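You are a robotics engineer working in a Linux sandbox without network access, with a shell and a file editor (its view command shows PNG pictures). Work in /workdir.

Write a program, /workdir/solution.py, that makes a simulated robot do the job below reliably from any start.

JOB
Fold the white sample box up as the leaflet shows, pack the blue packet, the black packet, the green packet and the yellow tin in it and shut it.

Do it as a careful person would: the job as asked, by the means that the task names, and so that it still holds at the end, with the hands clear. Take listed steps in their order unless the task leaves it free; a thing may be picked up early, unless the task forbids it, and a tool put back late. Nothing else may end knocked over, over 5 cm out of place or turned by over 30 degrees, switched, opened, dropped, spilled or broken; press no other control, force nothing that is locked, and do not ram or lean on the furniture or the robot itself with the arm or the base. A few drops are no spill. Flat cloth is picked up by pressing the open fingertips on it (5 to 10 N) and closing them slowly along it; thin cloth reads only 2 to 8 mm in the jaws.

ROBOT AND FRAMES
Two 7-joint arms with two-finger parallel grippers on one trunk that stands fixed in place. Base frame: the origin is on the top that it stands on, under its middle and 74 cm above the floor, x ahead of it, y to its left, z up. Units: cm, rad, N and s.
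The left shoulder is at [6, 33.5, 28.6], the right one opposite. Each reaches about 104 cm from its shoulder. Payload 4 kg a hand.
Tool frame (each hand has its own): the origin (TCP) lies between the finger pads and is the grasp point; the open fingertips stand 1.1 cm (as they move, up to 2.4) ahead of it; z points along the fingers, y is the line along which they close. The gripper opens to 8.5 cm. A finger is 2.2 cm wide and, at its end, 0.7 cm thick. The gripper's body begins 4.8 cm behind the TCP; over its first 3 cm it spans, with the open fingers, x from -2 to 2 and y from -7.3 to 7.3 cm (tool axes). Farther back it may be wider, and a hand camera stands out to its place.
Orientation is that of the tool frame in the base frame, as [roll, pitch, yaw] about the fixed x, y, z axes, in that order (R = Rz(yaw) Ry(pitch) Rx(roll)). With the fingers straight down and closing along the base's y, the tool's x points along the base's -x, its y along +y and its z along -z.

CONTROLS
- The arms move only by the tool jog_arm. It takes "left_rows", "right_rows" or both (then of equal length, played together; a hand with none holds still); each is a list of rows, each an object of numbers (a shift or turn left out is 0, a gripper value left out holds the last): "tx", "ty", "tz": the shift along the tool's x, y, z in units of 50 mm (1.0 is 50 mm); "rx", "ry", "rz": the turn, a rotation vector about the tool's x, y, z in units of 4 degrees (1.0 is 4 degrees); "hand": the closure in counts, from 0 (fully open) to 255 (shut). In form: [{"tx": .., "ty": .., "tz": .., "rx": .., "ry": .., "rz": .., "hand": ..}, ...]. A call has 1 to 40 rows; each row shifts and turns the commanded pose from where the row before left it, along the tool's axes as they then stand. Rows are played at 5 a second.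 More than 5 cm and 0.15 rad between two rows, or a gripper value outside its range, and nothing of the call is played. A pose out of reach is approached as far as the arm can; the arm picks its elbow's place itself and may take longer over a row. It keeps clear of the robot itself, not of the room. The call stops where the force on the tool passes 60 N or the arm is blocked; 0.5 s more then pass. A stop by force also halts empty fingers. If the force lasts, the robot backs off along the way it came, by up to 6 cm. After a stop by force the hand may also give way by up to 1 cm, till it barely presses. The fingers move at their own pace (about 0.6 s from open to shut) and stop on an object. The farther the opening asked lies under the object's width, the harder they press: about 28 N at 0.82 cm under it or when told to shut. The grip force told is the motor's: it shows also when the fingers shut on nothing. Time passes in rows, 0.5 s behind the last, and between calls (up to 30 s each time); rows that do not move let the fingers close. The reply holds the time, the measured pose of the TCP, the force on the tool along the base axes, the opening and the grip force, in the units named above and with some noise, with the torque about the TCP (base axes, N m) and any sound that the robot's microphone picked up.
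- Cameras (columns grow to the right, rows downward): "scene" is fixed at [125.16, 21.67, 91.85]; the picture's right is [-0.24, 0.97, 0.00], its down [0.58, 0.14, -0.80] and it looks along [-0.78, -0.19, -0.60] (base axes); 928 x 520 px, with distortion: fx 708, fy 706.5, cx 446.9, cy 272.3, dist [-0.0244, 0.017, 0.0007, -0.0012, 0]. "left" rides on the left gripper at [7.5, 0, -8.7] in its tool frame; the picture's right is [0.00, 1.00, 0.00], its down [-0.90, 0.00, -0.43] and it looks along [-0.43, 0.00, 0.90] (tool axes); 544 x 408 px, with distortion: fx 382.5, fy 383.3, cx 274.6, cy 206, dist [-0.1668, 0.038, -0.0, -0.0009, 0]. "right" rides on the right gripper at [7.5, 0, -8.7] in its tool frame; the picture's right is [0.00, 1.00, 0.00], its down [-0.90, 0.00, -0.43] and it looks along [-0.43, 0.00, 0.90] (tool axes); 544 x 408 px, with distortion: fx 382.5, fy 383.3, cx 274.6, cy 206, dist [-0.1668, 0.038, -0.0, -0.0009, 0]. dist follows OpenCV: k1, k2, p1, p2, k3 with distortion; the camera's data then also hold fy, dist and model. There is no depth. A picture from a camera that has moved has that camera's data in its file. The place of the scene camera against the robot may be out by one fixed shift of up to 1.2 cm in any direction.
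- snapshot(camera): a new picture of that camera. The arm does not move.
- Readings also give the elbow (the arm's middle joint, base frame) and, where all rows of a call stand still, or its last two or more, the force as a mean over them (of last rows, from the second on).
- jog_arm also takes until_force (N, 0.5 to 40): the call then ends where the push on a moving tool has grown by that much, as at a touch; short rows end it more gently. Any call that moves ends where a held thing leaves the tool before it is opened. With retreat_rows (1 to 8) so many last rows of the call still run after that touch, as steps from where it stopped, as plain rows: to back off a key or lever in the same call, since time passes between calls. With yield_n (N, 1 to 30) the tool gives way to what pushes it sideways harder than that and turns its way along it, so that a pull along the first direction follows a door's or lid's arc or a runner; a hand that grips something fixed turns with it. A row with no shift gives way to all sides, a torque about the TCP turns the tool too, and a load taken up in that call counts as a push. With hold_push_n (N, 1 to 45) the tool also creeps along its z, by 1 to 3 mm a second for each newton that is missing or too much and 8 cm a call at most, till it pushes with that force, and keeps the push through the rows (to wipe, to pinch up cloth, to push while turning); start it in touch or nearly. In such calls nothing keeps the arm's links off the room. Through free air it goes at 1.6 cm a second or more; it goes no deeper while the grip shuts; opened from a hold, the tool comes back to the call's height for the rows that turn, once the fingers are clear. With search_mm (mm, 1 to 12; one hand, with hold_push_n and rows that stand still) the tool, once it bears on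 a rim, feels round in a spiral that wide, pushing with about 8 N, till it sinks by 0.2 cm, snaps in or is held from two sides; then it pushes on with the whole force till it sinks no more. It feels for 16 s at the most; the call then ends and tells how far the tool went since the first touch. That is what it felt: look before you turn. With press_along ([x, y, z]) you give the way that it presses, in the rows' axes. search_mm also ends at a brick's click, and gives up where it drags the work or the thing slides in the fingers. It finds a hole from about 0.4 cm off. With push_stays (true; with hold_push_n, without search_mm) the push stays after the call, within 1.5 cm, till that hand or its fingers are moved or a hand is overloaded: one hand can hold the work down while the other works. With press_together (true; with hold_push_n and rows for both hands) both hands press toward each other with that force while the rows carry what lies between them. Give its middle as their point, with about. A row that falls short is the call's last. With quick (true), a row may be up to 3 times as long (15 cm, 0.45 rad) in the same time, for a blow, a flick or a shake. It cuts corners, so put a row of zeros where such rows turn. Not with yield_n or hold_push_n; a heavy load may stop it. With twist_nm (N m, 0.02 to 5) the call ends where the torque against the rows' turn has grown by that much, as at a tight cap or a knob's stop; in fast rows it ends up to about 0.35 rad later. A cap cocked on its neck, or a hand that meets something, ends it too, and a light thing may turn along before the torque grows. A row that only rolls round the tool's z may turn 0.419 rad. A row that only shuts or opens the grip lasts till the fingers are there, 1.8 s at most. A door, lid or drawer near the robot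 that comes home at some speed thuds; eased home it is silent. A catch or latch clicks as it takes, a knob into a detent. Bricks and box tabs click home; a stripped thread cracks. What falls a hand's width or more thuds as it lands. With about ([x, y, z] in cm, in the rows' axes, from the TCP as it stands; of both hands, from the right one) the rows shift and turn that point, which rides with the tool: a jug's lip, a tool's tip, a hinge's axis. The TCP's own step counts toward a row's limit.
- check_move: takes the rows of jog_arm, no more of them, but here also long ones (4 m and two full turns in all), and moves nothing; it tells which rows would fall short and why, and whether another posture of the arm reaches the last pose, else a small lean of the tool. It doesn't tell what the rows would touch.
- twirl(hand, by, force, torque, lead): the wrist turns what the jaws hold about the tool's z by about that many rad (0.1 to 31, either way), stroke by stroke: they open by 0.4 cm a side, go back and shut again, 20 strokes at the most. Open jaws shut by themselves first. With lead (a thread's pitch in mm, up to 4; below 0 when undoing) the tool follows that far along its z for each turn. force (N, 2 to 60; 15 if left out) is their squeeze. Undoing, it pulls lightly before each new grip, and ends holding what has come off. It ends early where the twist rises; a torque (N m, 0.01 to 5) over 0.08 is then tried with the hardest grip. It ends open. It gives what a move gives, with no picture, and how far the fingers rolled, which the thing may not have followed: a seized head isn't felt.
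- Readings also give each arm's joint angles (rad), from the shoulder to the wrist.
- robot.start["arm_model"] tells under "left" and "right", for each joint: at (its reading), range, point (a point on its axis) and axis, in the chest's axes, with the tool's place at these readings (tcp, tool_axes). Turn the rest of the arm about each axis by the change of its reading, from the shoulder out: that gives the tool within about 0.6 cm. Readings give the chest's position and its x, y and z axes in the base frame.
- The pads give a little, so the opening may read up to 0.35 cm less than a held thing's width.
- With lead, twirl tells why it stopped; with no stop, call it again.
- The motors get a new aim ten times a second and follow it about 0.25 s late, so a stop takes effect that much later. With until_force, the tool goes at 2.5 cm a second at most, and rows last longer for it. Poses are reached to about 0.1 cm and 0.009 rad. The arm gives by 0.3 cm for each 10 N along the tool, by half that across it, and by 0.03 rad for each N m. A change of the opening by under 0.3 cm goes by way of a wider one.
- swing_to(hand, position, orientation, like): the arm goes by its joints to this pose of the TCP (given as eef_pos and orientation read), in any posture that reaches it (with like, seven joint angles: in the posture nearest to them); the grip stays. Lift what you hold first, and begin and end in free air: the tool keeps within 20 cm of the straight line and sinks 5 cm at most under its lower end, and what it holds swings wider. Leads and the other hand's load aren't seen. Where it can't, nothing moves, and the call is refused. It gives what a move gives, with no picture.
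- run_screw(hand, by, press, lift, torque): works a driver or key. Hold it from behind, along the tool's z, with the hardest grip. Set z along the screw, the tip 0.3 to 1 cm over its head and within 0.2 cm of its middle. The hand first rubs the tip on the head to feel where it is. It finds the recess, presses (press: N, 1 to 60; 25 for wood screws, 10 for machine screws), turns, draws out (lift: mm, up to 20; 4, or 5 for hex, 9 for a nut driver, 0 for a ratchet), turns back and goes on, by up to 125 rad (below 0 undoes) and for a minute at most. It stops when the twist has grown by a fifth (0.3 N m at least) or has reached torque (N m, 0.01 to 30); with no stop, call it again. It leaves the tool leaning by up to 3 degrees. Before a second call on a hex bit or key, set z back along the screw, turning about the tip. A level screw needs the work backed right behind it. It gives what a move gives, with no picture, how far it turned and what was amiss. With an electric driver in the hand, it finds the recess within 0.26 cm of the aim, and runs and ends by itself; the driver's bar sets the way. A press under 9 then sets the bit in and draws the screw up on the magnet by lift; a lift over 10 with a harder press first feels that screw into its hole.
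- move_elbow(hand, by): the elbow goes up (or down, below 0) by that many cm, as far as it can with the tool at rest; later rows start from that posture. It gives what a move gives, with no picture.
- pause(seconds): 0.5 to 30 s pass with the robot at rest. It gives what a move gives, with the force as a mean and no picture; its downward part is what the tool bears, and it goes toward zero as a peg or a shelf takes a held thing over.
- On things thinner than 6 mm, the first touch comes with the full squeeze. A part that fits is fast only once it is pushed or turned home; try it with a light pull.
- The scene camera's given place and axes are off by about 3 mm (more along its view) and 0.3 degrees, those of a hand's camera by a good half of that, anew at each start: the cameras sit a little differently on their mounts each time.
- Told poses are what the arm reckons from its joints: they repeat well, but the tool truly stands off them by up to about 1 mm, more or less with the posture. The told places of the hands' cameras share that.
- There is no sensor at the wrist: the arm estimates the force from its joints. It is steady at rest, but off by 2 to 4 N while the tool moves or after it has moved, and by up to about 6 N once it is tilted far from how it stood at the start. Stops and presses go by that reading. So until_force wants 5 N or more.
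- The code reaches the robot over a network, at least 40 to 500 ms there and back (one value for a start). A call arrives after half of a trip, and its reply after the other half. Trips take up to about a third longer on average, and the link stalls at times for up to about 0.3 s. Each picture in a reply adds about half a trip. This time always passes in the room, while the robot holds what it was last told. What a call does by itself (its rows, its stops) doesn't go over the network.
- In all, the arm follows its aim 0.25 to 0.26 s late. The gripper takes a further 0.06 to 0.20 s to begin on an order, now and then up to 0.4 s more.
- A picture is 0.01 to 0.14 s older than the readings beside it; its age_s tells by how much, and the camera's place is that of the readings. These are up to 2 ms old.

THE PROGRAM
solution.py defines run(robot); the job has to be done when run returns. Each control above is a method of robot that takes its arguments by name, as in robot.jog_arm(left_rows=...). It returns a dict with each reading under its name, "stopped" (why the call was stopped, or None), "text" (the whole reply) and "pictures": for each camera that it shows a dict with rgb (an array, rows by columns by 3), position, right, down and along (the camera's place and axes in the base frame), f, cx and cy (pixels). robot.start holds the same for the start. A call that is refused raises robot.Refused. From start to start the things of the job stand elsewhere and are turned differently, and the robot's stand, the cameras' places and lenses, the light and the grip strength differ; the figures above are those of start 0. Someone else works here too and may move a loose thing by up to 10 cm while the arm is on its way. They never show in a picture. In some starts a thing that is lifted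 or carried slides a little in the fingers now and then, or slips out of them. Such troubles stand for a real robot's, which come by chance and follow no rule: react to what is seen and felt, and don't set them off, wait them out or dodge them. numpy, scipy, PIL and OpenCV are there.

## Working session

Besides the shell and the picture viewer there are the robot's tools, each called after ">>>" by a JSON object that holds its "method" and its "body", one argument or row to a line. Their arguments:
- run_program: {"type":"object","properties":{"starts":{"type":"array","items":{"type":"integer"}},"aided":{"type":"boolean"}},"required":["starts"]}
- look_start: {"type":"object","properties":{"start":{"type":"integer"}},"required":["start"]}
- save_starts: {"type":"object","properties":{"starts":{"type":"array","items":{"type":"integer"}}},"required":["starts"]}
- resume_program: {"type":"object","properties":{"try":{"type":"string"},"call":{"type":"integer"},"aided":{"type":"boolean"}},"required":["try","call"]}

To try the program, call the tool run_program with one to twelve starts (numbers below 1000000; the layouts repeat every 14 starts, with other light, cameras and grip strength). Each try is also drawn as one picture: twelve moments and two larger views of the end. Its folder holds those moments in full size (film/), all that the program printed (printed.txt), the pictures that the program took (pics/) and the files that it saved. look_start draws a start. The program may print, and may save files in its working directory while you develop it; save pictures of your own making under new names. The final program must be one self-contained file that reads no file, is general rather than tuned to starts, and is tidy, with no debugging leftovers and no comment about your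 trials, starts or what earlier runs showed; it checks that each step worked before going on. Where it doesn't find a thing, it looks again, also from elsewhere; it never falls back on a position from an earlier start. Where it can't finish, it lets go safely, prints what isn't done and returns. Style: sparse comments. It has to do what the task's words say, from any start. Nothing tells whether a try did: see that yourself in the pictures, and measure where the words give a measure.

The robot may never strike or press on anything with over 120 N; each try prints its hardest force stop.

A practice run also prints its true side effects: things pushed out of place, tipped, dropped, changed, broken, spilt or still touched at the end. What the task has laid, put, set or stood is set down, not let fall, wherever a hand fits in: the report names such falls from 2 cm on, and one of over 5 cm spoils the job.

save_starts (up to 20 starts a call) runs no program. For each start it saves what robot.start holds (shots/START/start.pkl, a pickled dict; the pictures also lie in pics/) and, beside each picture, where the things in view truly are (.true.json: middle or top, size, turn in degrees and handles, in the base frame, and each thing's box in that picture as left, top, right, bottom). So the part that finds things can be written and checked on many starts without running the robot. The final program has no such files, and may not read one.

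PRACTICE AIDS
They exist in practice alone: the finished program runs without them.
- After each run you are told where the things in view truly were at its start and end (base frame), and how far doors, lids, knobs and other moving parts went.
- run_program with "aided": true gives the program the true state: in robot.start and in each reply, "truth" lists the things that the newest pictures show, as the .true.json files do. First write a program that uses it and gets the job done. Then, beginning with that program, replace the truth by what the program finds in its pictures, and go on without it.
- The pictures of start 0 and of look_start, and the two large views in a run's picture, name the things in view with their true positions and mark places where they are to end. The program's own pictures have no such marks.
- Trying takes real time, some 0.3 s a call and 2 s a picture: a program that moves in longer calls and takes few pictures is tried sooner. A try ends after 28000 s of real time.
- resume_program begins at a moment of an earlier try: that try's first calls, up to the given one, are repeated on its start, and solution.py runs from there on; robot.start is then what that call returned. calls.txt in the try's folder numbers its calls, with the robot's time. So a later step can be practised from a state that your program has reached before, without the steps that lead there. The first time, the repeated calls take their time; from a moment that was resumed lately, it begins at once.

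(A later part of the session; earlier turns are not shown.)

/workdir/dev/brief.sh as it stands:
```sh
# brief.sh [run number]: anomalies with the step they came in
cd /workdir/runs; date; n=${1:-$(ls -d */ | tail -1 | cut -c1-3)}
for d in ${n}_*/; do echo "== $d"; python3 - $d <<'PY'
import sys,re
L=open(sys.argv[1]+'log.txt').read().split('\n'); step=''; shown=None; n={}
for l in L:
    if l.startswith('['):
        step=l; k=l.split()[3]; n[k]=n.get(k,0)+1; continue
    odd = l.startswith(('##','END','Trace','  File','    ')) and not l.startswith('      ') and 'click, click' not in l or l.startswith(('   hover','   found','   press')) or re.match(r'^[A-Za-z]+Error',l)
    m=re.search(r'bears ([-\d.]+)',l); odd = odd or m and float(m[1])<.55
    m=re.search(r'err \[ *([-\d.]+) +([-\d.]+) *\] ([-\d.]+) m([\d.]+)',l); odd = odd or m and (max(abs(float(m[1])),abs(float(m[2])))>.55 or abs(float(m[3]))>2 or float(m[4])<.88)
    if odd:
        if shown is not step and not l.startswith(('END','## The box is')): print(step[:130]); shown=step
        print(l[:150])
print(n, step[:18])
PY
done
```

```bash
cd /workdir/dev; sh brief.sh | grep -v "^   found\|hover False\|FOLD lid"
```

```text
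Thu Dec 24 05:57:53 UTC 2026
== 061_start154/
[203 642s 915r] FOLD front left 1 2
     >> 217 jog_arm stopped in row 7 (right hand): the force on the tool passed its limit at 60 N (the readings are from after the stop)
## Setback: the left hand stopped: stopped in row 7 (right hand): the force on the tool passed its limit at 60 N 
[335 1021s 1312r] PACK green packet right db0.0 [18. 22.  0.] -> [ 42.  11. 400.] err [0. 0.]
## Setback: the green packet is not between the fingers
[348 1054s 1333r] PACK green packet left db1.0 [18. 22.  0.] -> [ 42.  11. 220.] err [-2.7  8. ]
## The box is folded, packed and shut.
END 1547r bw=90 fw=90 iw=98 lbe=90 lfe=90 llwng=97 ls=89 l=91 lf=89 rbe=90 rfe=90 rlwng=96 rs=89 wt=81
{'survey': 1, 'PARK': 2, 'SLIDE': 4, 'FOLD': 14, 'PACK': 6} [402 1199s 1458r] 
== 061_start155/
[420 1240s 1381r] SLIDE right [ 0. -7.  5.] 0.0 to [23.2 32.8  3.6] 2
     swing 424 left [-0.04 -0.13  1.23  1.66  0.12  1.52 -0.13]
## The box is folded, packed and shut.
END 1492r bw=88 fw=90 iw=100 lbe=86 lfe=90 llwng=94 ls=89 l=93 lf=87 rbe=89 rfe=90 rlwng=94 rs=89 wt=79
{'survey': 1, 'FOLD': 13, 'SLIDE': 11, 'PARK': 2, 'PACK': 4} [432 1275s 1403r] 
== 061_start156/
[159 442s 601r] FOLD front left 0 0
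     swing 186 left [-2.46  0.17  2.32  1.72 -0.13  1.54  0.29]
[279 792s 1011r] PACK green packet left db0.0 [ 58.  46. 164.] -> [ 45.   2. 298.] err [-0.1  0. ]
     >> 287 jog_arm stopped in row 15 (left hand): the force on the tool changed by as much as was asked
## The box is folded, packed and shut.
END 1234r bw=88 fw=90 iw=95 lbe=90 lfe=90 llwng=88 ls=89 l=93 lf=87 rbe=90 rfe=90 rlwng=94 rs=89 wt=84
{'survey': 1, 'FOLD': 13, 'SLIDE': 2, 'PACK': 4} [320 901s 1120r] F
== 061_start157/
[33 84s 169r] FOLD s- left 0 7
## The box is folded, packed and shut.
END 1355r bw=89 fw=90 iw=96 lbe=90 lfe=90 llwng=95 ls=89 l=92 lf=88 rbe=90 rfe=90 rlwng=96 rs=89 wt=83
{'survey': 1, 'FOLD': 13, 'SLIDE': 3, 'PARK': 1, 'PACK': 4} [348 969s 1258r] F
== 061_start158/

[325 935s 1166r] FOLD flap left 0 5
     >> 327 jog_arm left hand out of reach, approached as far as the arm can: row 7 (row 7: the arm would meet the other arm; short by 3.8 cm and 0.0 
     >> 329 jog_arm left hand out of reach, approached as far as the arm can: row 2 (row 2: the arm would meet the other arm; short by 2.2 cm and 0.0 
     >> 350 jog_arm left hand out of reach, approached as far as the arm can: row 4 (row 4: the arm would meet the other arm; short by 1.4 cm and 0.0 
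     >> 351 jog_arm left hand out of reach, approached as far as the arm can: row 1 (row 1: the arm would meet the other arm; short by 1.3 cm and 0.0 
## Setback: the fold stands at only 57 degrees
   look at [ 44.8 -24.2 156.1] err [0.31 0.06] 0.1 m0.86 n2 lid=48 | bw=50 fw=90 iw=97 llwng=94 l=55 lf=31 rlwng=94 wt=82
## Setback: the fold stands at only 58 degrees
   look at [ 44.2 -25.7 156.8] err [0.32 0.06] 0.8 m0.85 n2 lid=48 | bw=50 fw=90 iw=99 llwng=94 l=56 lf=23 rlwng=93 wt=80
## Setback: the fold stands at only 61 degrees
   look at [ 43.2 -28.9 161.6] err [0.24 0.3 ] 3.6 m0.90 n2 lid=61 | bw=49 fw=90 iw=102 llwng=92 l=56 lf=21 rlwng=92 wt=77
## Setback: the fold stands at only 61 degrees
   look at [ 43.3 -28.6 159.9] err [ 0.27 -0.08] 1.9 m0.85 n2 lid=53 | bw=51 fw=90 iw=102 llwng=92 l=56 lf=21 rlwng=92 wt=77
## Setback: the fold stands at only 56 degrees
## Setback: the fold stands at only 59 degrees
   look at [ 43.8 -30.  161.3] err [-0.07  0.01] 0.3 m0.87 n2 lid=55 | bw=51 fw=90 iw=104 llwng=89 l=56 lf=24 rlwng=90 wt=75
[688 1876s 2073r] SLIDE right [-9.  0.  5.] 0.0 to [  31.8  -34.  -138.7] 7
## Setback: the box does not look as it should
   look at [  32.6  -34.2 -139.3] err [-0.39  0.77] -0.3 m0.90 n2 lid=42 | bw=40 fw=90 iw=104 llwng=88 l=54 lf=27 rlwng=90 wt=75
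   look at [  37.6  -37.8 -134.5] err [ 0.   -0.01] -2.5 m0.85 n2 lid=57 | bw=53 fw=90 iw=105 llwng=94 l=56 lf=36 rlwng=90 wt=74
## Setback: the fold stands at only 57 degrees
## Stopped, as the fold stands at only 57 degrees. Not done: lid
END 2243r bw=53 fw=90 iw=105 lbe=88 lfe=90 llwng=94 ls=91 l=56 lf=36 rbe=88 rfe=90 rlwng=90 rs=91 wt=74
{'survey': 1, 'PARK': 5, 'SLIDE': 9, 'FOLD': 19, 'PACK': 4} [709 1943s 2136r] 
== 061_start159/
[76 185s 274r] PARK green packet right db0.0 [ 39. -39. 129.] -> [ 42. -50.   0.] err [-0.2  0.1]
     >> 83 jog_arm stopped in row 14 (right hand): the force on the tool changed by as much as was asked
[85 212s 304r] PARK blue packet right db0.5 [ 29. -50.  32.] -> [ 46. -26.  60.] err [-0.05  0.1 ]
     >> 92 jog_arm heard: thud | stopped in row 11 (right hand): the held thing left the tool
## Setback: the arms stopped on their way: stopped in row 11 (right hand): the held thing left the tool; the comm
[100 254s 336r] PARK blue packet right db0.0 [ 41. -33.  32.] -> [ 46. -26.   0.] err [ 8.2 11.8]
[104 264s 347r] PARK blue packet right db0.5 [ 33. -45.  39.] -> [ 46. -26.  60.] err [-0.05  0.2 ]
     >> 111 jog_arm stopped in row 15 (right hand): the force on the tool changed by as much as was asked
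[216 599s 759r] PARK black packet right db2.5 [ 46. -16.   0.] -> [ 26. -50. 150.] err [-0.2  0. ]
     >> 225 jog_arm stopped in row 15 (right hand): the force on the tool changed by as much as was asked
[244 680s 866r] SLIDE right [-9.  0.  5.] 0.0 to [ 45.9 -21.6 133.1] 6
[264 753s 970r] PARK black packet right db0.5 [ 26. -50. 330.] -> [ 12.  -2. 330.] err [0.25 0.1 ]
     >> 273 jog_arm stopped in row 15 (right hand): the force on the tool changed by as much as was asked
[326 962s 1178r] FOLD inner left 0 0
[508 1486s 1651r] PACK green packet left db0.0 [ 12. -12.   0.] -> [ 19. -24. 510.] err [0.4 0. ]
     >> 518 jog_arm stopped in row 14 (left hand): the force on the tool changed by as much as was asked
## The box is folded, packed and shut.
END 1867r bw=88 fw=90 iw=103 lbe=90 lfe=90 llwng=94 ls=89 l=93 lf=87 rbe=90 rfe=90 rlwng=94 rs=89 wt=76
{'survey': 1, 'PARK': 13, 'SLIDE': 11, 'FOLD': 15, 'PACK': 4} [561 1633s 1780r] 
== 061_start162/
[311 945s 1352r] PACK blue packet left db0.0 [ 12. -12.   0.] -> [ 32.  15. 390.] err [ 0.  -0.1]
     >> 318 jog_arm stopped in row 15 (left hand): the force on the tool changed by as much as was asked
## The box is folded, packed and shut.
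END 1563r bw=89 fw=90 iw=99 lbe=90 lfe=90 llwng=96 ls=89 l=92 lf=88 rbe=90 rfe=90 rlwng=94 rs=89 wt=80
{'survey': 1, 'FOLD': 15, 'PARK': 4, 'SLIDE': 3, 'PACK': 4} [373 1101s 1485r] 
== 061_start164/
[52 136s 207r] PARK green packet right db0.0 [32.  9. 93.] -> [14.  8.  0.] err [0.1 0. ]
     >> 59 jog_arm heard: thud | stopped in row 20 (right hand): the held thing left the tool
## Setback: the arms stopped on their way: stopped in row 20 (right hand): the held thing left the tool; the comm
[78 198s 266r] PARK green packet right db0.0 [17.  8. 93.] -> [14.  8.  0.] err [-4.06 -0.24]
[336 882s 1107r] DRAG black packet right db0.5 [ 4. 10. 75.] -> [12. 17. 75.]
[343 906s 1130r] PACK black packet right db0.0 [ 9. 14. 80.] -> [ 25.  -6. 376.] err [0.2 0.1]
     >> 350 jog_arm stopped in row 14 (right hand): the force on the tool changed by as much as was asked
[354 930s 1157r] PACK green packet right db2.5 [14.  8.  0.] -> [ 18.  -8. 287.] err [ 0.1 -0.1]
     >> 363 jog_arm stopped in row 14 (right hand): the force on the tool changed by as much as was asked
## The box is folded, packed and shut.
END 1373r bw=90 fw=90 iw=98 lbe=90 lfe=90 llwng=94 ls=89 l=91 lf=89 rbe=90 rfe=90 rlwng=94 rs=89 wt=81
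{'survey': 1, 'SLIDE': 5, 'PARK': 4, 'FOLD': 15, 'PACK': 4, 'DRAG': 1} [407 1066s 1288r] 
== 061_start165/
[113 323s 387r] FOLD e+- left 0 5
   press right F [-2. -2. 34.] miss [-0.12 -0.05 -0.16]
[295 843s 987r] PACK black packet left db0.5 [ 28.  28. 144.] -> [ 27. -20. 610.] err [ 0.1 -0.1]
## Setback: the black packet is not between the fingers
[309 873s 1010r] PACK black packet right db0.5 [ 28.  28. 144.] -> [ 27. -20. 429.] err [ 1.2 -7.4]
[328 926s 1057r] DRAG green packet right db1.0 [  2.  24. 183.] -> [  5.  18. 183.]
     >> 329 jog_arm right hand out of reach, approached as far as the arm can: row 29 (row 29: the arm would meet the robot's body; short by 1.1 cm an
     >> 334 jog_arm stopped in row 13 (right hand): the force on the tool changed by as much as was asked
[353 997s 1117r] PACK yellow tin right db0.5 [18. 23.  0.] -> [ 22. -17. 610.] err [ 0.05 -0.05]
     >> 361 jog_arm stopped in row 15 (right hand): the force on the tool changed by as much as was asked
[365 1025s 1149r] SLIDE left [9. 0. 5.] 0.0 to [28.5 28.3  0.2] 26
     swing 368 right [ 0.98 -0.15 -1.59  1.6  -0.16  1.53  0.15]
## The box is folded, packed and shut.
END 1347r bw=89 fw=90 iw=99 lbe=86 lfe=90 llwng=94 ls=89 l=92 lf=88 rbe=90 rfe=90 rlwng=96 rs=89 wt=80
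{'survey': 1, 'FOLD': 14, 'SLIDE': 5, 'PACK': 6, 'DRAG': 1} [400 1142s 1268r] 
== 061_start166/
[92 253s 321r] PARK blue packet left db0.0 [ 36. -16.   0.] -> [ 40. -12.   0.] err [ 0. -2.]
     >> 99 jog_arm stopped in row 15 (left hand): the force on the tool changed by as much as was asked
## The box is folded, packed and shut.
END 1555r bw=89 fw=90 iw=102 lbe=90 lfe=90 llwng=95 ls=89 l=91 lf=89 rbe=90 rfe=90 rlwng=95 rs=89 wt=77
{'survey': 1, 'PARK': 9, 'SLIDE': 6, 'FOLD': 15, 'PACK': 4} [462 1340s 1477r] 
```

```bash
cd /workdir/runs; grep -n "" 061_start158/log.txt | sed -n '38,200p' | cut -c1-170; grep -A7 "FOLD front" 061_start154/log.txt | cut -c1-170
```

```text
38:[325 935s 1166r] FOLD flap left 0 5
39:     >> 327 jog_arm left hand out of reach, approached as far as the arm can: row 7 (row 7: the arm would meet the other arm; short by 3.8 cm and 0.0 rad)
40:     >> 329 jog_arm left hand out of reach, approached as far as the arm can: row 2 (row 2: the arm would meet the other arm; short by 2.2 cm and 0.0 rad)
41:   settle 0.15 bears 0.78
42:     >> 350 jog_arm left hand out of reach, approached as far as the arm can: row 4 (row 4: the arm would meet the other arm; short by 1.4 cm and 0.0 rad)
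43:     >> 351 jog_arm left hand out of reach, approached as far as the arm can: row 1 (row 1: the arm would meet the other arm; short by 1.3 cm and 0.0 rad)
44:   look at [ 39.4 -46.9  45.8] err [-0.27 -0.3 ] -0.2 m0.98 n1 flap=61 | fw=89 iw=93 lf=63 rlwng=95 wt=86
45:[356 1012s 1252r] SLIDE right [-9.  0.  5.] 0.0 to [ 45.4 -22.9 155.8] 14
46:[366 1045s 1285r] FOLD w- right 0 9
47:   settle 0.09 bears 1.01
48:   look at [ 45.3 -23.  156.6] err [0.09 0.04] 0.6 m0.98 n1 w-=104 | fw=89 iw=93 llwng=96 lf=63 rlwng=95 wt=86
49:[387 1099s 1339r] PACK blue packet right db0.5 [ 14. -14. 240.] -> [ 49. -22. 427.] err [0.1 0. ]
50:[400 1136s 1371r] PACK black packet left db0.0 [14. -2.  0.] -> [ 41. -25. 426.] err [0.2 0. ]
51:[412 1170s 1392r] PACK green packet left db0.0 [46. 10.  0.] -> [ 44. -19. 246.] err [0.  0.1]
52:[424 1200s 1416r] PACK yellow tin left db1.0 [ 32. -22.   0.] -> [ 46. -28. 246.] err [0. 0.]
53:[436 1235s 1442r] FOLD back right 0 0
54:   look at [ 45.4 -22.9 155.8] err [ 0.04 -0.14] 0.8 m0.96 n1 back=20 | bw=23 fw=89 iw=93 llwng=96 lf=58 rlwng=95 wt=84
55:[452 1274s 1485r] FOLD lid right 0 0
56:   look at [ 44.7 -24.2 156.9] err [0.3  0.12] 0.9 m0.94 n2 lid=57 | bw=50 fw=90 iw=97 llwng=94 l=55 lf=31 rlwng=94 wt=82
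57:## Setback: the fold stands at only 57 degrees
58:   look at [ 44.8 -24.2 156.1] err [0.31 0.06] 0.1 m0.86 n2 lid=48 | bw=50 fw=90 iw=97 llwng=94 l=55 lf=31 rlwng=94 wt=82
59:[491 1373s 1576r] FOLD lid right 0 0
60:   look at [ 44.2 -25.8 157.7] err [0.21 0.18] 1.7 m0.94 n2 lid=58 | bw=49 fw=90 iw=99 llwng=94 l=56 lf=23 rlwng=93 wt=80
61:## Setback: the fold stands at only 58 degrees
62:   look at [ 44.2 -25.7 156.8] err [0.32 0.06] 0.8 m0.85 n2 lid=48 | bw=50 fw=90 iw=99 llwng=94 l=56 lf=23 rlwng=93 wt=80
63:[530 1471s 1663r] FOLD lid right 0 0
64:   look at [ 43.7 -27.4 158.3] err [0.05 0.19] 1.3 m0.91 n2 lid=61 | bw=49 fw=90 iw=101 llwng=93 l=56 lf=22 rlwng=94 wt=78
65:## Setback: the fold stands at only 61 degrees
66:   look at [ 43.6 -27.2 158. ] err [0.29 0.07] 1.0 m0.89 n3 lid=53 | bw=51 fw=90 iw=101 llwng=93 l=56 lf=22 rlwng=94 wt=78
67:[572 1580s 1775r] FOLD lid right 0 0
68:   look at [ 43.2 -28.9 161.6] err [0.24 0.3 ] 3.6 m0.90 n2 lid=61 | bw=49 fw=90 iw=102 llwng=92 l=56 lf=21 rlwng=92 wt=77
69:## Setback: the fold stands at only 61 degrees
70:   look at [ 43.3 -28.6 159.9] err [ 0.27 -0.08] 1.9 m0.85 n2 lid=53 | bw=51 fw=90 iw=102 llwng=92 l=56 lf=21 rlwng=92 wt=77
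71:[610 1679s 1866r] FOLD lid right 0 0
72:   look at [ 43.8 -28.1 160.2] err [0.25 0.14] 0.2 m0.92 n2 lid=56 | bw=51 fw=90 iw=103 llwng=91 l=55 lf=77 rlwng=91 wt=76
73:## Setback: the fold stands at only 56 degrees
74:   look at [ 43.7 -28.4 161.5] err [0.24 0.42] 1.5 m0.88 n2 lid=58 | bw=51 fw=90 iw=103 llwng=91 l=55 lf=77 rlwng=91 wt=76
75:[650 1778s 1959r] FOLD lid right 0 0
76:   look at [ 43.8 -30.2 161.3] err [-0.13  0.26] 0.3 m0.90 n2 lid=59 | bw=48 fw=90 iw=104 llwng=89 l=56 lf=24 rlwng=90 wt=75
77:## Setback: the fold stands at only 59 degrees
78:   look at [ 43.8 -30.  161.3] err [-0.07  0.01] 0.3 m0.87 n2 lid=55 | bw=51 fw=90 iw=104 llwng=89 l=56 lf=24 rlwng=90 wt=75
79:[688 1876s 2073r] SLIDE right [-9.  0.  5.] 0.0 to [  31.8  -34.  -138.7] 7
80:## Setback: the box does not look as it should
81:   look at [  32.6  -34.2 -139.3] err [-0.39  0.77] -0.3 m0.90 n2 lid=42 | bw=40 fw=90 iw=104 llwng=88 l=54 lf=27 rlwng=90 wt=75
82:[709 1943s 2136r] FOLD lid right 0 1
83:   look at [  37.6  -37.8 -134.5] err [ 0.   -0.01] -2.5 m0.85 n2 lid=57 | bw=53 fw=90 iw=105 llwng=94 l=56 lf=36 rlwng=90 wt=74
84:## Setback: the fold stands at only 57 degrees
85:## Stopped, as the fold stands at only 57 degrees. Not done: lid
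86:END 2243r bw=53 fw=90 iw=105 lbe=88 lfe=90 llwng=94 ls=91 l=56 lf=36 rbe=88 rfe=90 rlwng=90 rs=91 wt=74
[203 642s 915r] FOLD front left 1 2
     >> 217 jog_arm stopped in row 7 (right hand): the force on the tool passed its limit at 60 N (the readings are from after the stop)
## Setback: the left hand stopped: stopped in row 7 (right hand): the force on the tool passed its limit at 60 N 
   look at [ 41.2   6.3 129.1] err [ 0.03 -0.22] 0.1 m0.97 n2 front=48 | fw=47 iw=13 wt=1
[227 708s 992r] FOLD front left 1 4
     >> 244 jog_arm heard: click, click
   look at [ 40.9   6.1 129.2] err [0.04 0.08] 0.2 m1.00 n1 front=89 | fw=90 iw=96 wt=84
[251 790s 1077r] FOLD w- left 0 1
   settle 0.00 bears 0.85
   look at [ 41.1   6.3 129.5] err [-0.13 -0.25] 0.5 m0.98 n1 w-=104 | fw=90 iw=96 llwng=97 wt=84
[272 857s 1143r] FOLD w+ right 0 9
   settle 0.00 bears 0.82
```

View /workdir/runs/061_start158/film.png

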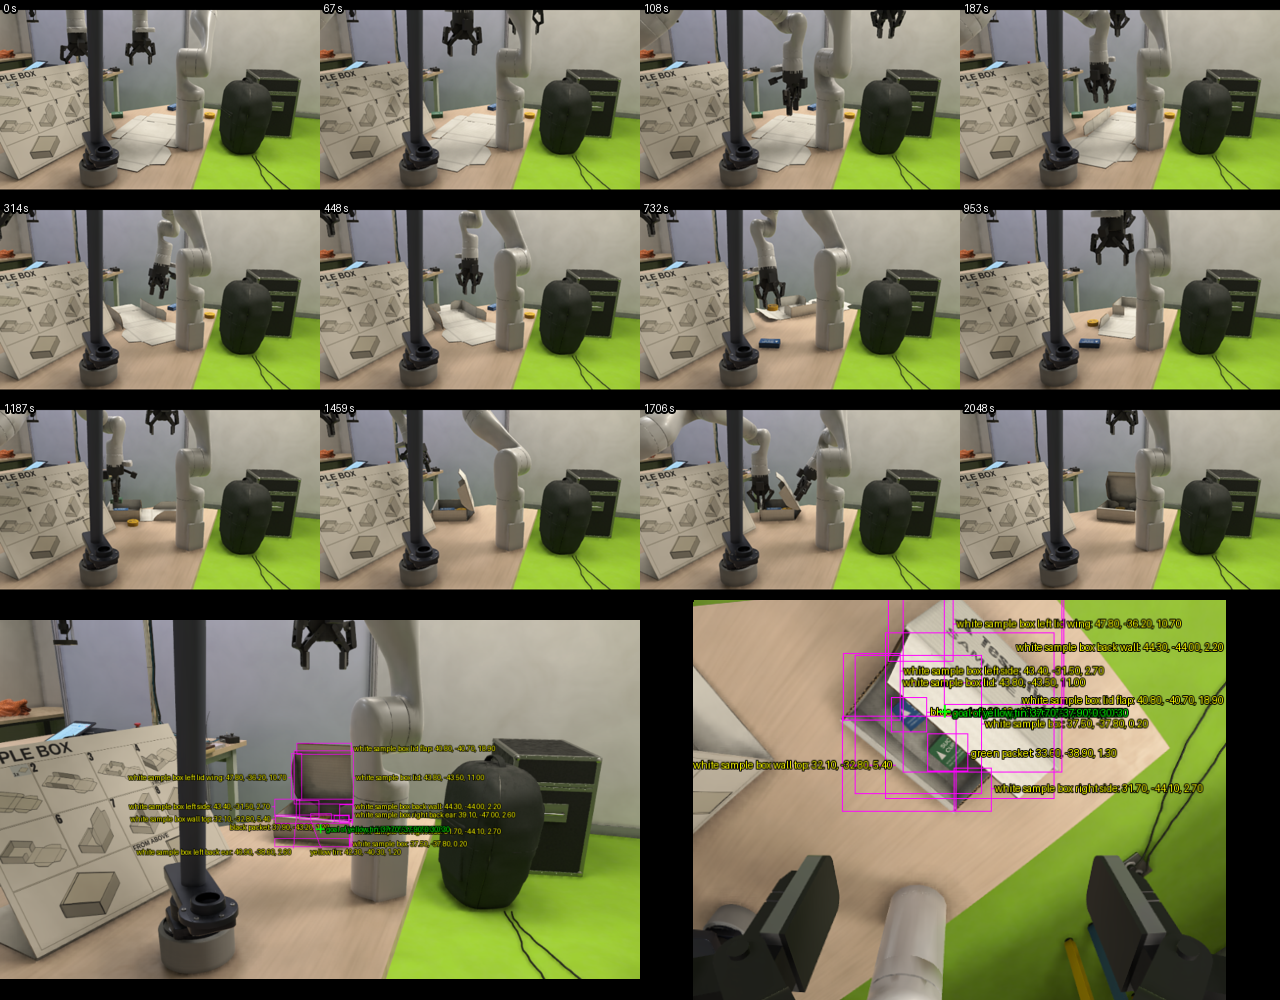

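```bash
cd /workdir; wc -l src/*.py; cat src/e_steps.py
```

```text
   170 src/a_base.py
   282 src/b_rig.py
    91 src/c_model.py
   366 src/d_vision.py
   118 src/dbg.py
   438 src/e_steps.py
   218 src/f_plan.py
   495 src/g_job.py
  2178 total

# ---------------------------------------------------------------- the folds, in the box's frame

Grasp = namedtuple('Grasp', 'p R width opening drawback')


def tip(point, R, gap=OPEN, edge=0., grip=None, push=(0, 0, 0)):
    """The pose that puts the fingertips' middle, plus edge, at point."""
    return np.asarray(point, float) - edge - R[:, 2] * tip_ahead(gap), R, gap if grip is None else grip, np.array(push)


def nudge(point, toward, lean=0, gap=OPEN, push=(0, 0, 0)):
    """Both fingertips side by side, their leading edge at point, the camera trailing."""
    R = facing(down(toward, lean), -toward)
    return tip(point, R, gap, -1.1 * R[:, 0], push=push)


def raised(pose, by):
    return (pose[0] + by * Z, *pose[1:3])


def centres_of(poses):
    return np.array([p + hand_balls(gap) @ R.T for p, R, gap, *_ in poses])


def key_poses(poses):
    """The first pose and the few others that differ most, in their order."""
    shapes = centres_of(poses)[:, [0, 7, HAND_BALLS - 1]]
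    chosen = [0]
    while True:
        away = norm(shapes[:, None] - shapes[chosen]).max(-1).min(-1)
        if away.max() < 4.5 or len(chosen) == 7:
            return [poses[i] for i in sorted(chosen)]
        chosen.append(away.argmax())


class Way:
    """One hand's part in a step: named stretches of poses, begun from a hover above the first."""

    def __init__(self, drawback=0., hover=7., foot=(0, 0), **stretches):
        self.stretches, self.drawback, self.foot = stretches, drawback, foot
        self.poses = [pose for stretch in stretches.values() for pose in stretch]
        self.hover = raised(self.poses[0], hover)
        self.keys = key_poses([self.hover] + self.poses)
        self.centres = centres_of(self.poses)
        self.helpers = [None]

    def __getitem__(self, name):
        return self.stretches[name]

    def from_points(self, points):
        return (norm(self.centres[:, :, None] - points) - RADII[:HAND_BALLS, None]).min(initial=9)

    def low(self):
        """Points that outline where the hand comes down to the height of the things."""
        radii = np.broadcast_to(RADII[:HAND_BALLS], self.centres.shape[:2])
        low = self.centres[..., 2] - radii < 2.2
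        return np.concatenate([self.centres[low] + radii[low][:, None] * d for d in (X, -X, Y, -Y)]) * [1, 1, 0]


def holders(work, spots, away, standing, gap=0):
    """Ways for the other hand to press the blank down, clear of the working hand and the standing walls."""
    walls = box_points(standing, 1)
    walls, found = walls[walls[:, 2] > 1], []
    for lean, turn, side in itertools.product((0, 20, 35), (0, 45, -45, 90, -90), (1, -1)):
        back = spin(Z, np.radians(turn)) @ away
        R = facing(down(-back, lean), side * back)
        for rank, spot in enumerate(spots):
            touch = tip((*spot, CARD + 1.1 * sin(lean)), R, gap)
            way = Way(lean / 60 + rank * .2, foot=spot, press=[raised(touch, .8), touch])
            if (way.from_points(walls) > .1 and (lean or side > 0)
                    and apart(work.centres, way.centres[1], HAND, HAND).min() > 2.4):
                found.append(way)
                break
    return sorted(found, key=lambda way: way.drawback)


class Step:
    """goal: the hinge angles that it leaves; least: what its own hinge has to measure then;
    shows: whether a look alone proves it done; halfway: shapes that a failure may leave;
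    feet: points that need the table under them, and by how much."""
    feet, least, shows, halfway, focus, looks, manner = [], 0, True, [], (0, 0), 1, {}

    def reached(self, angles):
        return not self.least or all(angles.get(name, 0) >= min(self.least, a - 5) for name, a in self.goal.items())

    def remedy(self, angles):
        return self

    def sweep(self, angles):
        before = box_points(angles)
        moved = [box_points({**angles, **{k: a * u + angles.get(k, 0) * (1 - u) for k, a in self.goal.items()}})
                 for u in (.5, 1)]
        points = np.concatenate([before] + moved)
        return points[np.unique(np.round(points / 2), axis=0, return_index=True)[1]]


class Crease(Step):
    """Lifts a flat panel by the friction on its edge, gets under it and overbends it, as it springs back."""

    def __init__(self, hinge, point, length, over, dwell, rest, least, spots, standing, gap=OPEN):
        self.name, self.goal, self.least, self.shows, self.dwell = hinge, {hinge: rest}, least, least > 0, dwell
        self.out = out = PANELS[hinge][1]
        self.feet, self.focus = [(*point, -.5)], (0, 0 if point[1] < 10 else 17)
        self.radial = radial = lambda a: out * cos(a) + Z * sin(a)
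        along = lambda a: Z * cos(a) - out * sin(a)

        def at(u, z, lean=0, push=(0, 0, 0)):
            return nudge((*point, z) + u * out, -out, lean, gap, push)

        def arc(a, r):
            return r * cos(a) + .15 * sin(a), .15 + r * sin(a) - .15 * cos(a)

        self.lifted = 30 if over else 52
        ways = dict(
            catch=[at(length + .9, 1), at(length + .8, 0, 0, -Z), at(length, 0, 0, -Z),
                   at(length, 0, 0, -12 * out - Z)],
            lift=[at(*arc(a, length), 0, -12 * radial(a) + 2 * along(a)) for a in (0, 4, 15, 30, 42, 52)
                  if a <= self.lifted],
            back=[at(*arc(self.lifted / 2.3, length)), at(length + .7, .9 if over else 1.5)])
        if over:
            ways['under'] = [at(length + .5, 0), at(length, 0, 0, -7 * out)] + [
                at(length * cos(a), length * (sin(a) - sin(8)), 0, -7 * radial(a) + 2 * along(a)) for a in (25, 42)]
            ways['over'] = [at(length * cos(60), .6 * length, 8, -4 * out), at(*arc(90, .7 * length), 12, -5 * out)] + [
                at(*arc(a, .72 * length), np.clip(165 - a, 0, 12), 5.5 * along(a)) for a in np.linspace(105, over, 5)]
            ways['leave'] = [at(*arc(a, .75 * length), 12) for a in (145, 120) if a < over] + [
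                at(*arc(90, .8 * length), 12), at(2, .9 * length, 12), at(3, 8, 12)]
        work = Way(**ways)
        work.helpers = holders(work, spots, -out, standing)
        self.works = [work]

    def perform(self, act, way):
        act.hold()
        caught = act.angles.get(self.name, 0) > 9
        for _ in range(0 if caught else 3):
            act.work(way['catch'][1:], .4)
            act.settle_on(way['catch'][-1], self.out)
            act.work(way['lift'], .35)
            caught = act.bears(way['lift'][-1], -self.radial(self.lifted)) > .4
            act.work(way['back'], .6)
            if caught:
                break
        if 'over' not in way.stretches:
            return need(caught, 'the edge slipped off the fingers')
        act.work(way['under'], .45)
        act.work(way['over'], .6)
        act.rig.wait(self.dwell)
        act.work(way['leave'], 1.2)


class Ear(Step):
    """Turns an ear in with one finger while the other backs the side wall."""
    least = 68

    def __init__(self, s, t):
        self.name = ('ear', s, t)
        self.goal = {self.name: 86}

        def at(a, flip, z=1.3, u=.4, v=-.6):
            ear, inward = t * Y * cos(a) - s * X * sin(a), -t * Y * sin(a) - s * X * cos(a)
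            corner = np.array([s * (8.65 + u + 1.1 * cos(a) + .35 * sin(a)), t * (7.33 + v), z])
            return tip(corner + ear * 1.65, facing(-Z, -flip * inward), 2.6)

        self.works = [Way(hover=6, near=[at(0, f, u=3), at(0, f, u=1.5)],
                          turn=[at(a, f) for a in range(0, 91, 15)] + [at(90, f, v=-3.3)],
                          leave=[at(90, f, v=0), at(90, f, v=2.5), at(90, f, 7, v=2.8)]) for f in SIGNS]
        spots = [(0, -13), (-3 * s, -13)] if t > 0 else [(0, 13), (0, 19)]
        for work in self.works:
            work.helpers = holders(work, spots, -t * Y, WALLS, 6)

    def perform(self, act, way):
        act.hold()
        act.work(way['near'], 2)
        act.work(way['turn'], .6)
        act.rig.wait(1.5)
        act.work(way['leave'], 1.2)


class Front(Step):
    """Pulls the front wall up, rolls the inner wall over the ears and presses its tabs into the floor."""
    name, goal, least, shows, feet = 'front', {'front': 90, 'top': 80, 'inner': 100}, 80, False, [(0, -7, 1.5)]
    halfway = [{'front': 48, 'top': top, 'inner': inner} for top, inner in ((7, 11), (30, 40), (46, 54))]

    def __init__(self):
        self.works = [self.way(flip) for flip in SIGNS]
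        for work in self.works:
            work.helpers = holders(work, [(0, 2.5), (0, 4)], Y, WALLS)

    @staticmethod
    def way(flip):
        def at(u, z, lean, gap, finger=0, grip=None):
            R = facing(down(Y, lean), flip * X)
            outward = R[:, 1] * np.sign(-R[1, 1])
            return tip((0, -7.66 - u, z), R, gap, finger * outward * gap / 2, grip)

        def pinch(a, lean, grip=0):
            return at(5.12 * cos(a) + .25 + 2.45 * sin(lean), .15 + 5.12 * sin(a) + 2.45 * cos(lean), lean, 0, 0, grip)

        def bear(lean, z, grip, y=0, push=0):
            R = facing(down(flip * X, lean), flip * X)
            return np.array([0, -7.16 + y, z]), R, grip, -push * Z

        return Way(
            hover=5,
            scoop=[at(11.8, 4, 25, 4.5, 1), at(11.6, .45, 25, 4.5, 1), at(10.3, .5, 25, 4.5, 1), at(8.6, 1.7, 25, 4.5, 1)]
            + [pinch(0, 25)] * 4,
            pull=[pinch(a, 25 - a / 3) for a in (15, 30, 45, 60, 75, 92)],
            free=[pinch(75, 10), pinch(55, 25)] + [pinch(55, 25, 4.3)] * 3 + [at(9, 13, 22, 4.3), at(10.5, 12, 22, 4.3, -1)],
            roll=[at(u, z, 22, 4.3, -1) for u, z in ((8.5, 7.3), (5, 8), (2.5, 8.7), (0, 8.8), (-2, 8.1), (-3.2, 6.7))],
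            tuck=[at(.35, z, lean, 3.9, 1) for z, lean in ((4.3, 22), (3, 12), (2.4, 0))],
            close=[at(.35, 2.4, 0, gap, 1) for gap in (3.1, 2.3, 1.5)],
            hitch=[at(.35, 2.9, 0, 1.5, 1), at(.2, 3.6, 0, 1.2, 1, 0)],
            lean=[bear(0, 4.7, 1.5), bear(45, 4, 1.5), bear(45, 3.5, 1.5)],
            press=[bear(45, 3.5, .5)] * 3 + [bear(45, 2.9, .5, y, 32) for y in (0, -.4, .4, 0)],
            harder=[bear(45, 2.9, 0, 0, 32)] * 2 + [bear(45, 2.9, 0, y, 44) for y in (0, -.5, .5, 0)],
            ease=[bear(45, 2.9, 1.5, 0, 12)] * 2 + [bear(45, 3.5, 1.5)],
            leave=[bear(45, 3.5, 3)] * 2 + [bear(45, 5, 3.5), bear(45, 9, 3.5), bear(45, 11, 3.5, -3)])

    def perform(self, act, way):
        act.hold()
        if panels(act.angles)['inner'][0][:, 1].min() < -16.5:
            act.work(way['scoop'][1:2], 1.5)
            act.work(way['scoop'][2:], .5)
            need(act.rig.gap(act.worker) > .12, 'the inner wall is not between the fingers')
            act.work(way['pull'], .6)
            act.rig.wait(2)
            act.work(way['free'], 1.2)
        act.hold()
        act.work(way['roll'][:1], 2)
        act.work(way['roll'][1:], .6)
        act.work(way['tuck'], .4)
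        self.lock(act, way)

    def lock(self, act, way):
        stands = act.angles.get('front', 0) > self.least  # it does so only on its tabs
        if not stands:
            act.rig.heard = ''
        for _ in range(3):
            act.work(way['close'], .2)
            if act.rig.gap(act.worker) > 1.62:  # the tabs jam on the floor unless the inner wall is drawn up
                act.work(way['hitch'], .1)
            if act.rig.gap(act.worker) < 1.62:
                break
        else:
            act.work((way['roll'] + way['tuck'])[::-1], .6)
            raise Trouble('the inner wall does not fold down')
        act.work(way['lean'], .6)
        for _ in range(3):
            act.work(way['press'], .25)
            act.work(way['harder'], .25)
            act.work(way['ease'], .4)
            if act.rig.heard.count('click') >= 2:
                break
        act.work(way['leave'], 1)
        need(stands or act.rig.heard.count('click') >= 2, 'the tabs did not click home')


def rear(y, z, push=(0, 0, 0)):
    return nudge((0, y, z), -Y, 30, push=push)


def fore(y, z, lean=0, push=(0, 0, 0)):
    return nudge((0, y, z), Y, lean, push=push)


def front_pinches():
    return [[pinch] + [(*pinch[:2], .45)] * 3
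            for pinch in (tip((0, -7.33, 2.6), facing(-Z, flip * X), 1, grip=3.5) for flip in SIGNS)]


class Back(Step):
    """Swings the lid up by its flap, pulled taut, so that it comes to rest high enough to get under it."""
    name, goal, least, feet, focus = 'back', {'back': 22, 'flap': 58}, 10, [(0, -7.6, 1.5), (0, 7.6, 1.5)], (0, 14)

    def __init__(self):
        def swing(a, flip, grip=0, pull=3, depth=1.4):
            flap = np.r_[0, polar(72 + .53 * a)]
            root = np.r_[0, [7.66, .15] + 19.38 * polar(a)]
            return tip(root + depth * flap, facing(-flap, flip * X), 0, grip=grip, push=np.r_[0, pull * polar(a)])

        self.works = [Way(
            hover=4,
            near=[swing(0, f, 4, 0, 5.5), swing(0, f, 4, 0)],
            pinch=[swing(0, f, gap, 0) for gap in (2, 0, 0, 0)],
            swing=[swing(a, f) for a in (0, 10, 20, 30, 40, 50, 60, 68)],
            leave=[swing(a, f, pull=1) for a in (55, 42, 30)] + [swing(30, f, 4, 0)] * 3 + [swing(30, f, 4, 0, 6)])
            for f in SIGNS]
        for work in self.works:
            work.helpers = [Way(pinch=pinch, leave=pinch[:1] * 3) for pinch in front_pinches()]

    def sweep(self, angles):
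        return np.concatenate([box_points({**angles, 'back': a}) for a in (0, 34, 68)])

    def perform(self, act, way):
        act.help(act.other['pinch'])
        act.work(way['near'], .7)
        act.work(way['pinch'])
        need(act.rig.gap(act.worker) > .12, 'the flap is not between the fingers')
        act.work(way['swing'], 1)
        act.rig.wait(2)
        act.work(way['leave'], 1.2)
        act.help(act.other['leave'])


class Lid(Step):
    """Raises the back wall, tips the lid over its hinge, tucks the flap in and presses the lid level."""
    name, goal, least = 'lid', {'back': 90, 'lid': 90, 'flap': 90}, 85
    feet, looks, manner = [(0, -7.6, 1.5), (0, 7.6, 1.5), (0, 0, 6.5)], 2, {'tilts': (-20, -8), 'height': 26}
    halfway = [{'back': back, 'lid': lid, 'flap': flap}
               for back, lid, flap in ((52, 15, 58), (52, 52, 58), (85, 60, 58), (90, 82, 90))]

    def __init__(self):
        def on_lid(a, s):
            return [7.66, 5.26] + s * polar(90 + a) + .15 * polar(a)

        def on_flap(short, a):
            return [7.66, 5.26] + 14.27 * polar(180 - short) + 2.2 * polar(180 - short + a) + .15 * polar(90 - short + a)

        work = Way(
            up=[rear(*p) for p in ((29, 4), (24.8, 4), (23.5, 6), (20.5, 10.3), (16, 14), (12.8, 14.3), (10, 11.5),
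                                   (7.9, 8.6))],
            wait=[rear(9.5, 8.4)],
            start=[rear(*on_lid(a, 3.5), -3 * Y) for a in (5, 20)],
            tip=[rear(*on_lid(a, 3.5), -3 * Y) for a in (35, 45)] + [rear(*on_lid(60, 3.2), -3 * Y - 2 * Z)],
            pin=[rear(*on_lid(60, 1), -3 * Y - f * Z) for f in (6, 13)],
            leave=[rear(*on_lid(60, 1)), rear(9, 9)])
        work.helpers = [Way(
            pinch=pinch,
            let_go=pinch[:1] * 3 + [raised(pinch[0], 5), (pinch[0][0] + 5 * Z - 6 * Y, *pinch[0][1:3]), fore(-13, 7)],
            stop=[fore(-12, 2), fore(-7.85, 2)],
            duck=[fore(-7.85, 2.5, 30)],
            reach=[fore(-12, 4, 30), fore(-12, 14, 15), fore(*on_flap(30, 59) + [-.7, 1.3], 15)],
            tuck=[fore(*on_flap(*pair), 15) for pair in ((30, 59), (26, 80), (22, 100), (17, 105), (12, 102))],
            over=[fore(-8, 7, 15), fore(-8, 11, 10), fore(-3, 11, 5)],
            press=[fore(-3, 7), fore(-3, 5.35)],
            leave=[fore(-3, 6.2), fore(-3, 10)]) for pinch in front_pinches()]
        self.works = [work]

    def sweep(self, angles):
        return np.concatenate([box_points({**angles, 'back': a, 'lid': b}) for a, b in ((25, 0), (55, 10), (90, 0))])

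    def perform(self, act, way):
        other = act.other
        act.help(other['pinch'])
        act.work(way['up'], 1.2)
        act.rig.wait(2)
        act.work(way['wait'])
        act.help(other['let_go'], 3)
        act.help(other['stop'], 1.2)
        act.work(way['start'], .6)
        act.help(other['duck'], .6)
        act.work(way['tip'], .6)
        act.work(way['pin'], .4)
        act.help(other['reach'], 2)
        act.help(other['tuck'], .4)
        act.help(other['over'], 1.2)
        act.help(other['press'], .5)
        act.rig.wait(3)
        act.work(way['leave'], .5)
        act.help(other['leave'][:1], .3)
        act.help(other['leave'][1:], 2)

    def remedy(self, angles):
        kind = Shut if angles.get('lid', 0) > 72 and angles.get('back', 0) > 80 else Lid
        return self if type(self) is kind else kind()


class Shut(Lid):
    """Presses home a lid that is tucked in but stands proud."""

    def __init__(self):
        self.works = [Way(hover=4, press=[nudge((0, -4, 8), toward), nudge((0, -4, 5.4), toward, push=-8 * Z)],
                          leave=[nudge((0, -4, z), toward) for z in (6.2, 8)]) for toward in (Y, -Y)]

    def sweep(self, angles):
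        return box_points(angles)

    def perform(self, act, way):
        act.work(way['press'], .4)
        act.rig.wait(4)
        act.work(way['leave'], .3)


@cache
def grasps(name):
    """Ways to hold a thing, in its own frame."""
    found = []
    for lean, roll, spare in itertools.product(range(-45, 46, 15), range(0, 360, 45 if 'tin' in name else 90), (2.5, 1.2)):
        width = THINGS[name][roll % 180 == 0]
        R = spin(Z, np.radians(roll)) @ spin(Y, np.radians(lean)) @ facing(-Z, X)
        drawback = abs(lean) / 30 + (abs(lean) > 30) + (lean > 30) + 2 * (width > THINGS[name][1]) + 1.5 * (spare < 2)
        found.append(Grasp(tip((0, 0, .5 + .9 * abs(sin(lean))), R, width)[0], R, width, min(width + spare, OPEN), drawback))
    return sorted(found, key=lambda grasp: grasp.drawback)


@cache
def touches(name):
    """Ways to bear on a thing's top with the fingertips, in its own frame."""
    found = []
    for lean, turn, side, off in itertools.product((0, 20, 40, 55), range(0, 360, 30), SIGNS, (0, .8, 1.5)):
        back = np.r_[polar(turn), 0]
        R = facing(down(-back, lean), side * back)
        if from_thing(name, np.zeros(3), off * back) < -.6:
            p = tip(off * back + THINGS[name][2] * Z, R, 1, 1.1 * side * R[:, 0] * (lean > 0))[0]
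            found.append(Grasp(p, R, .2, 1, lean / 40 + 1.5 * off))
    return found


class Pack(Step):
    """Only tells the planner that a hand has to reach a thing's slot."""
    goal, feet = {}, [(0, 0, 4)]

    def __init__(self, name):
        self.name = name
        self.works = [Way(g.drawback, put=placed((*SLOTS[name], 90), [(g.p, g.R, g.width + .8)]))
                      for g in grasps(name) if g.drawback < .6 and abs(g.R[1, 1]) > .9]


WALLS = {**{('side', s): 88 for s in SIGNS}, **{('ear', s, t): 86 for s in SIGNS for t in SIGNS}}


def all_steps():
    """Groups in their order; within a group any order will do."""
    tray = {**WALLS, **Front.goal}
    wings = {('wing', s): 92 for s in SIGNS}
    return [
        [Crease(('side', s), (8.65 * s, 0), 5.1, 153, 5, 88, 80, [(-3 * s, 0), (-5 * s, 0)], {('side', -s): 88})
         for s in SIGNS],
        [Ear(s, t) for s in SIGNS for t in SIGNS],
        [Crease('inner', (0, -13.1), 5.53, 0, 0, 18, 0, [(0, -1), (0, 2.5)], WALLS)],
        [Front()],
        [Crease(('wing', s), (8.19 * s, 21.3), 4.22, 166, 2, 92, 84, [(-3 * s, 20), (-4.8 * s, 20)],
                {**tray, ('wing', -s): 92}, 4.5) for s in SIGNS]
        + [Crease('flap', (0, 27.04), 4.2, 112, 2, 63, 45, [(0, 18), (0, 16)], {**tray, **wings})],
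        *([Pack(name)] for name in THINGS),
        [Back()],
        [Lid()]]
```

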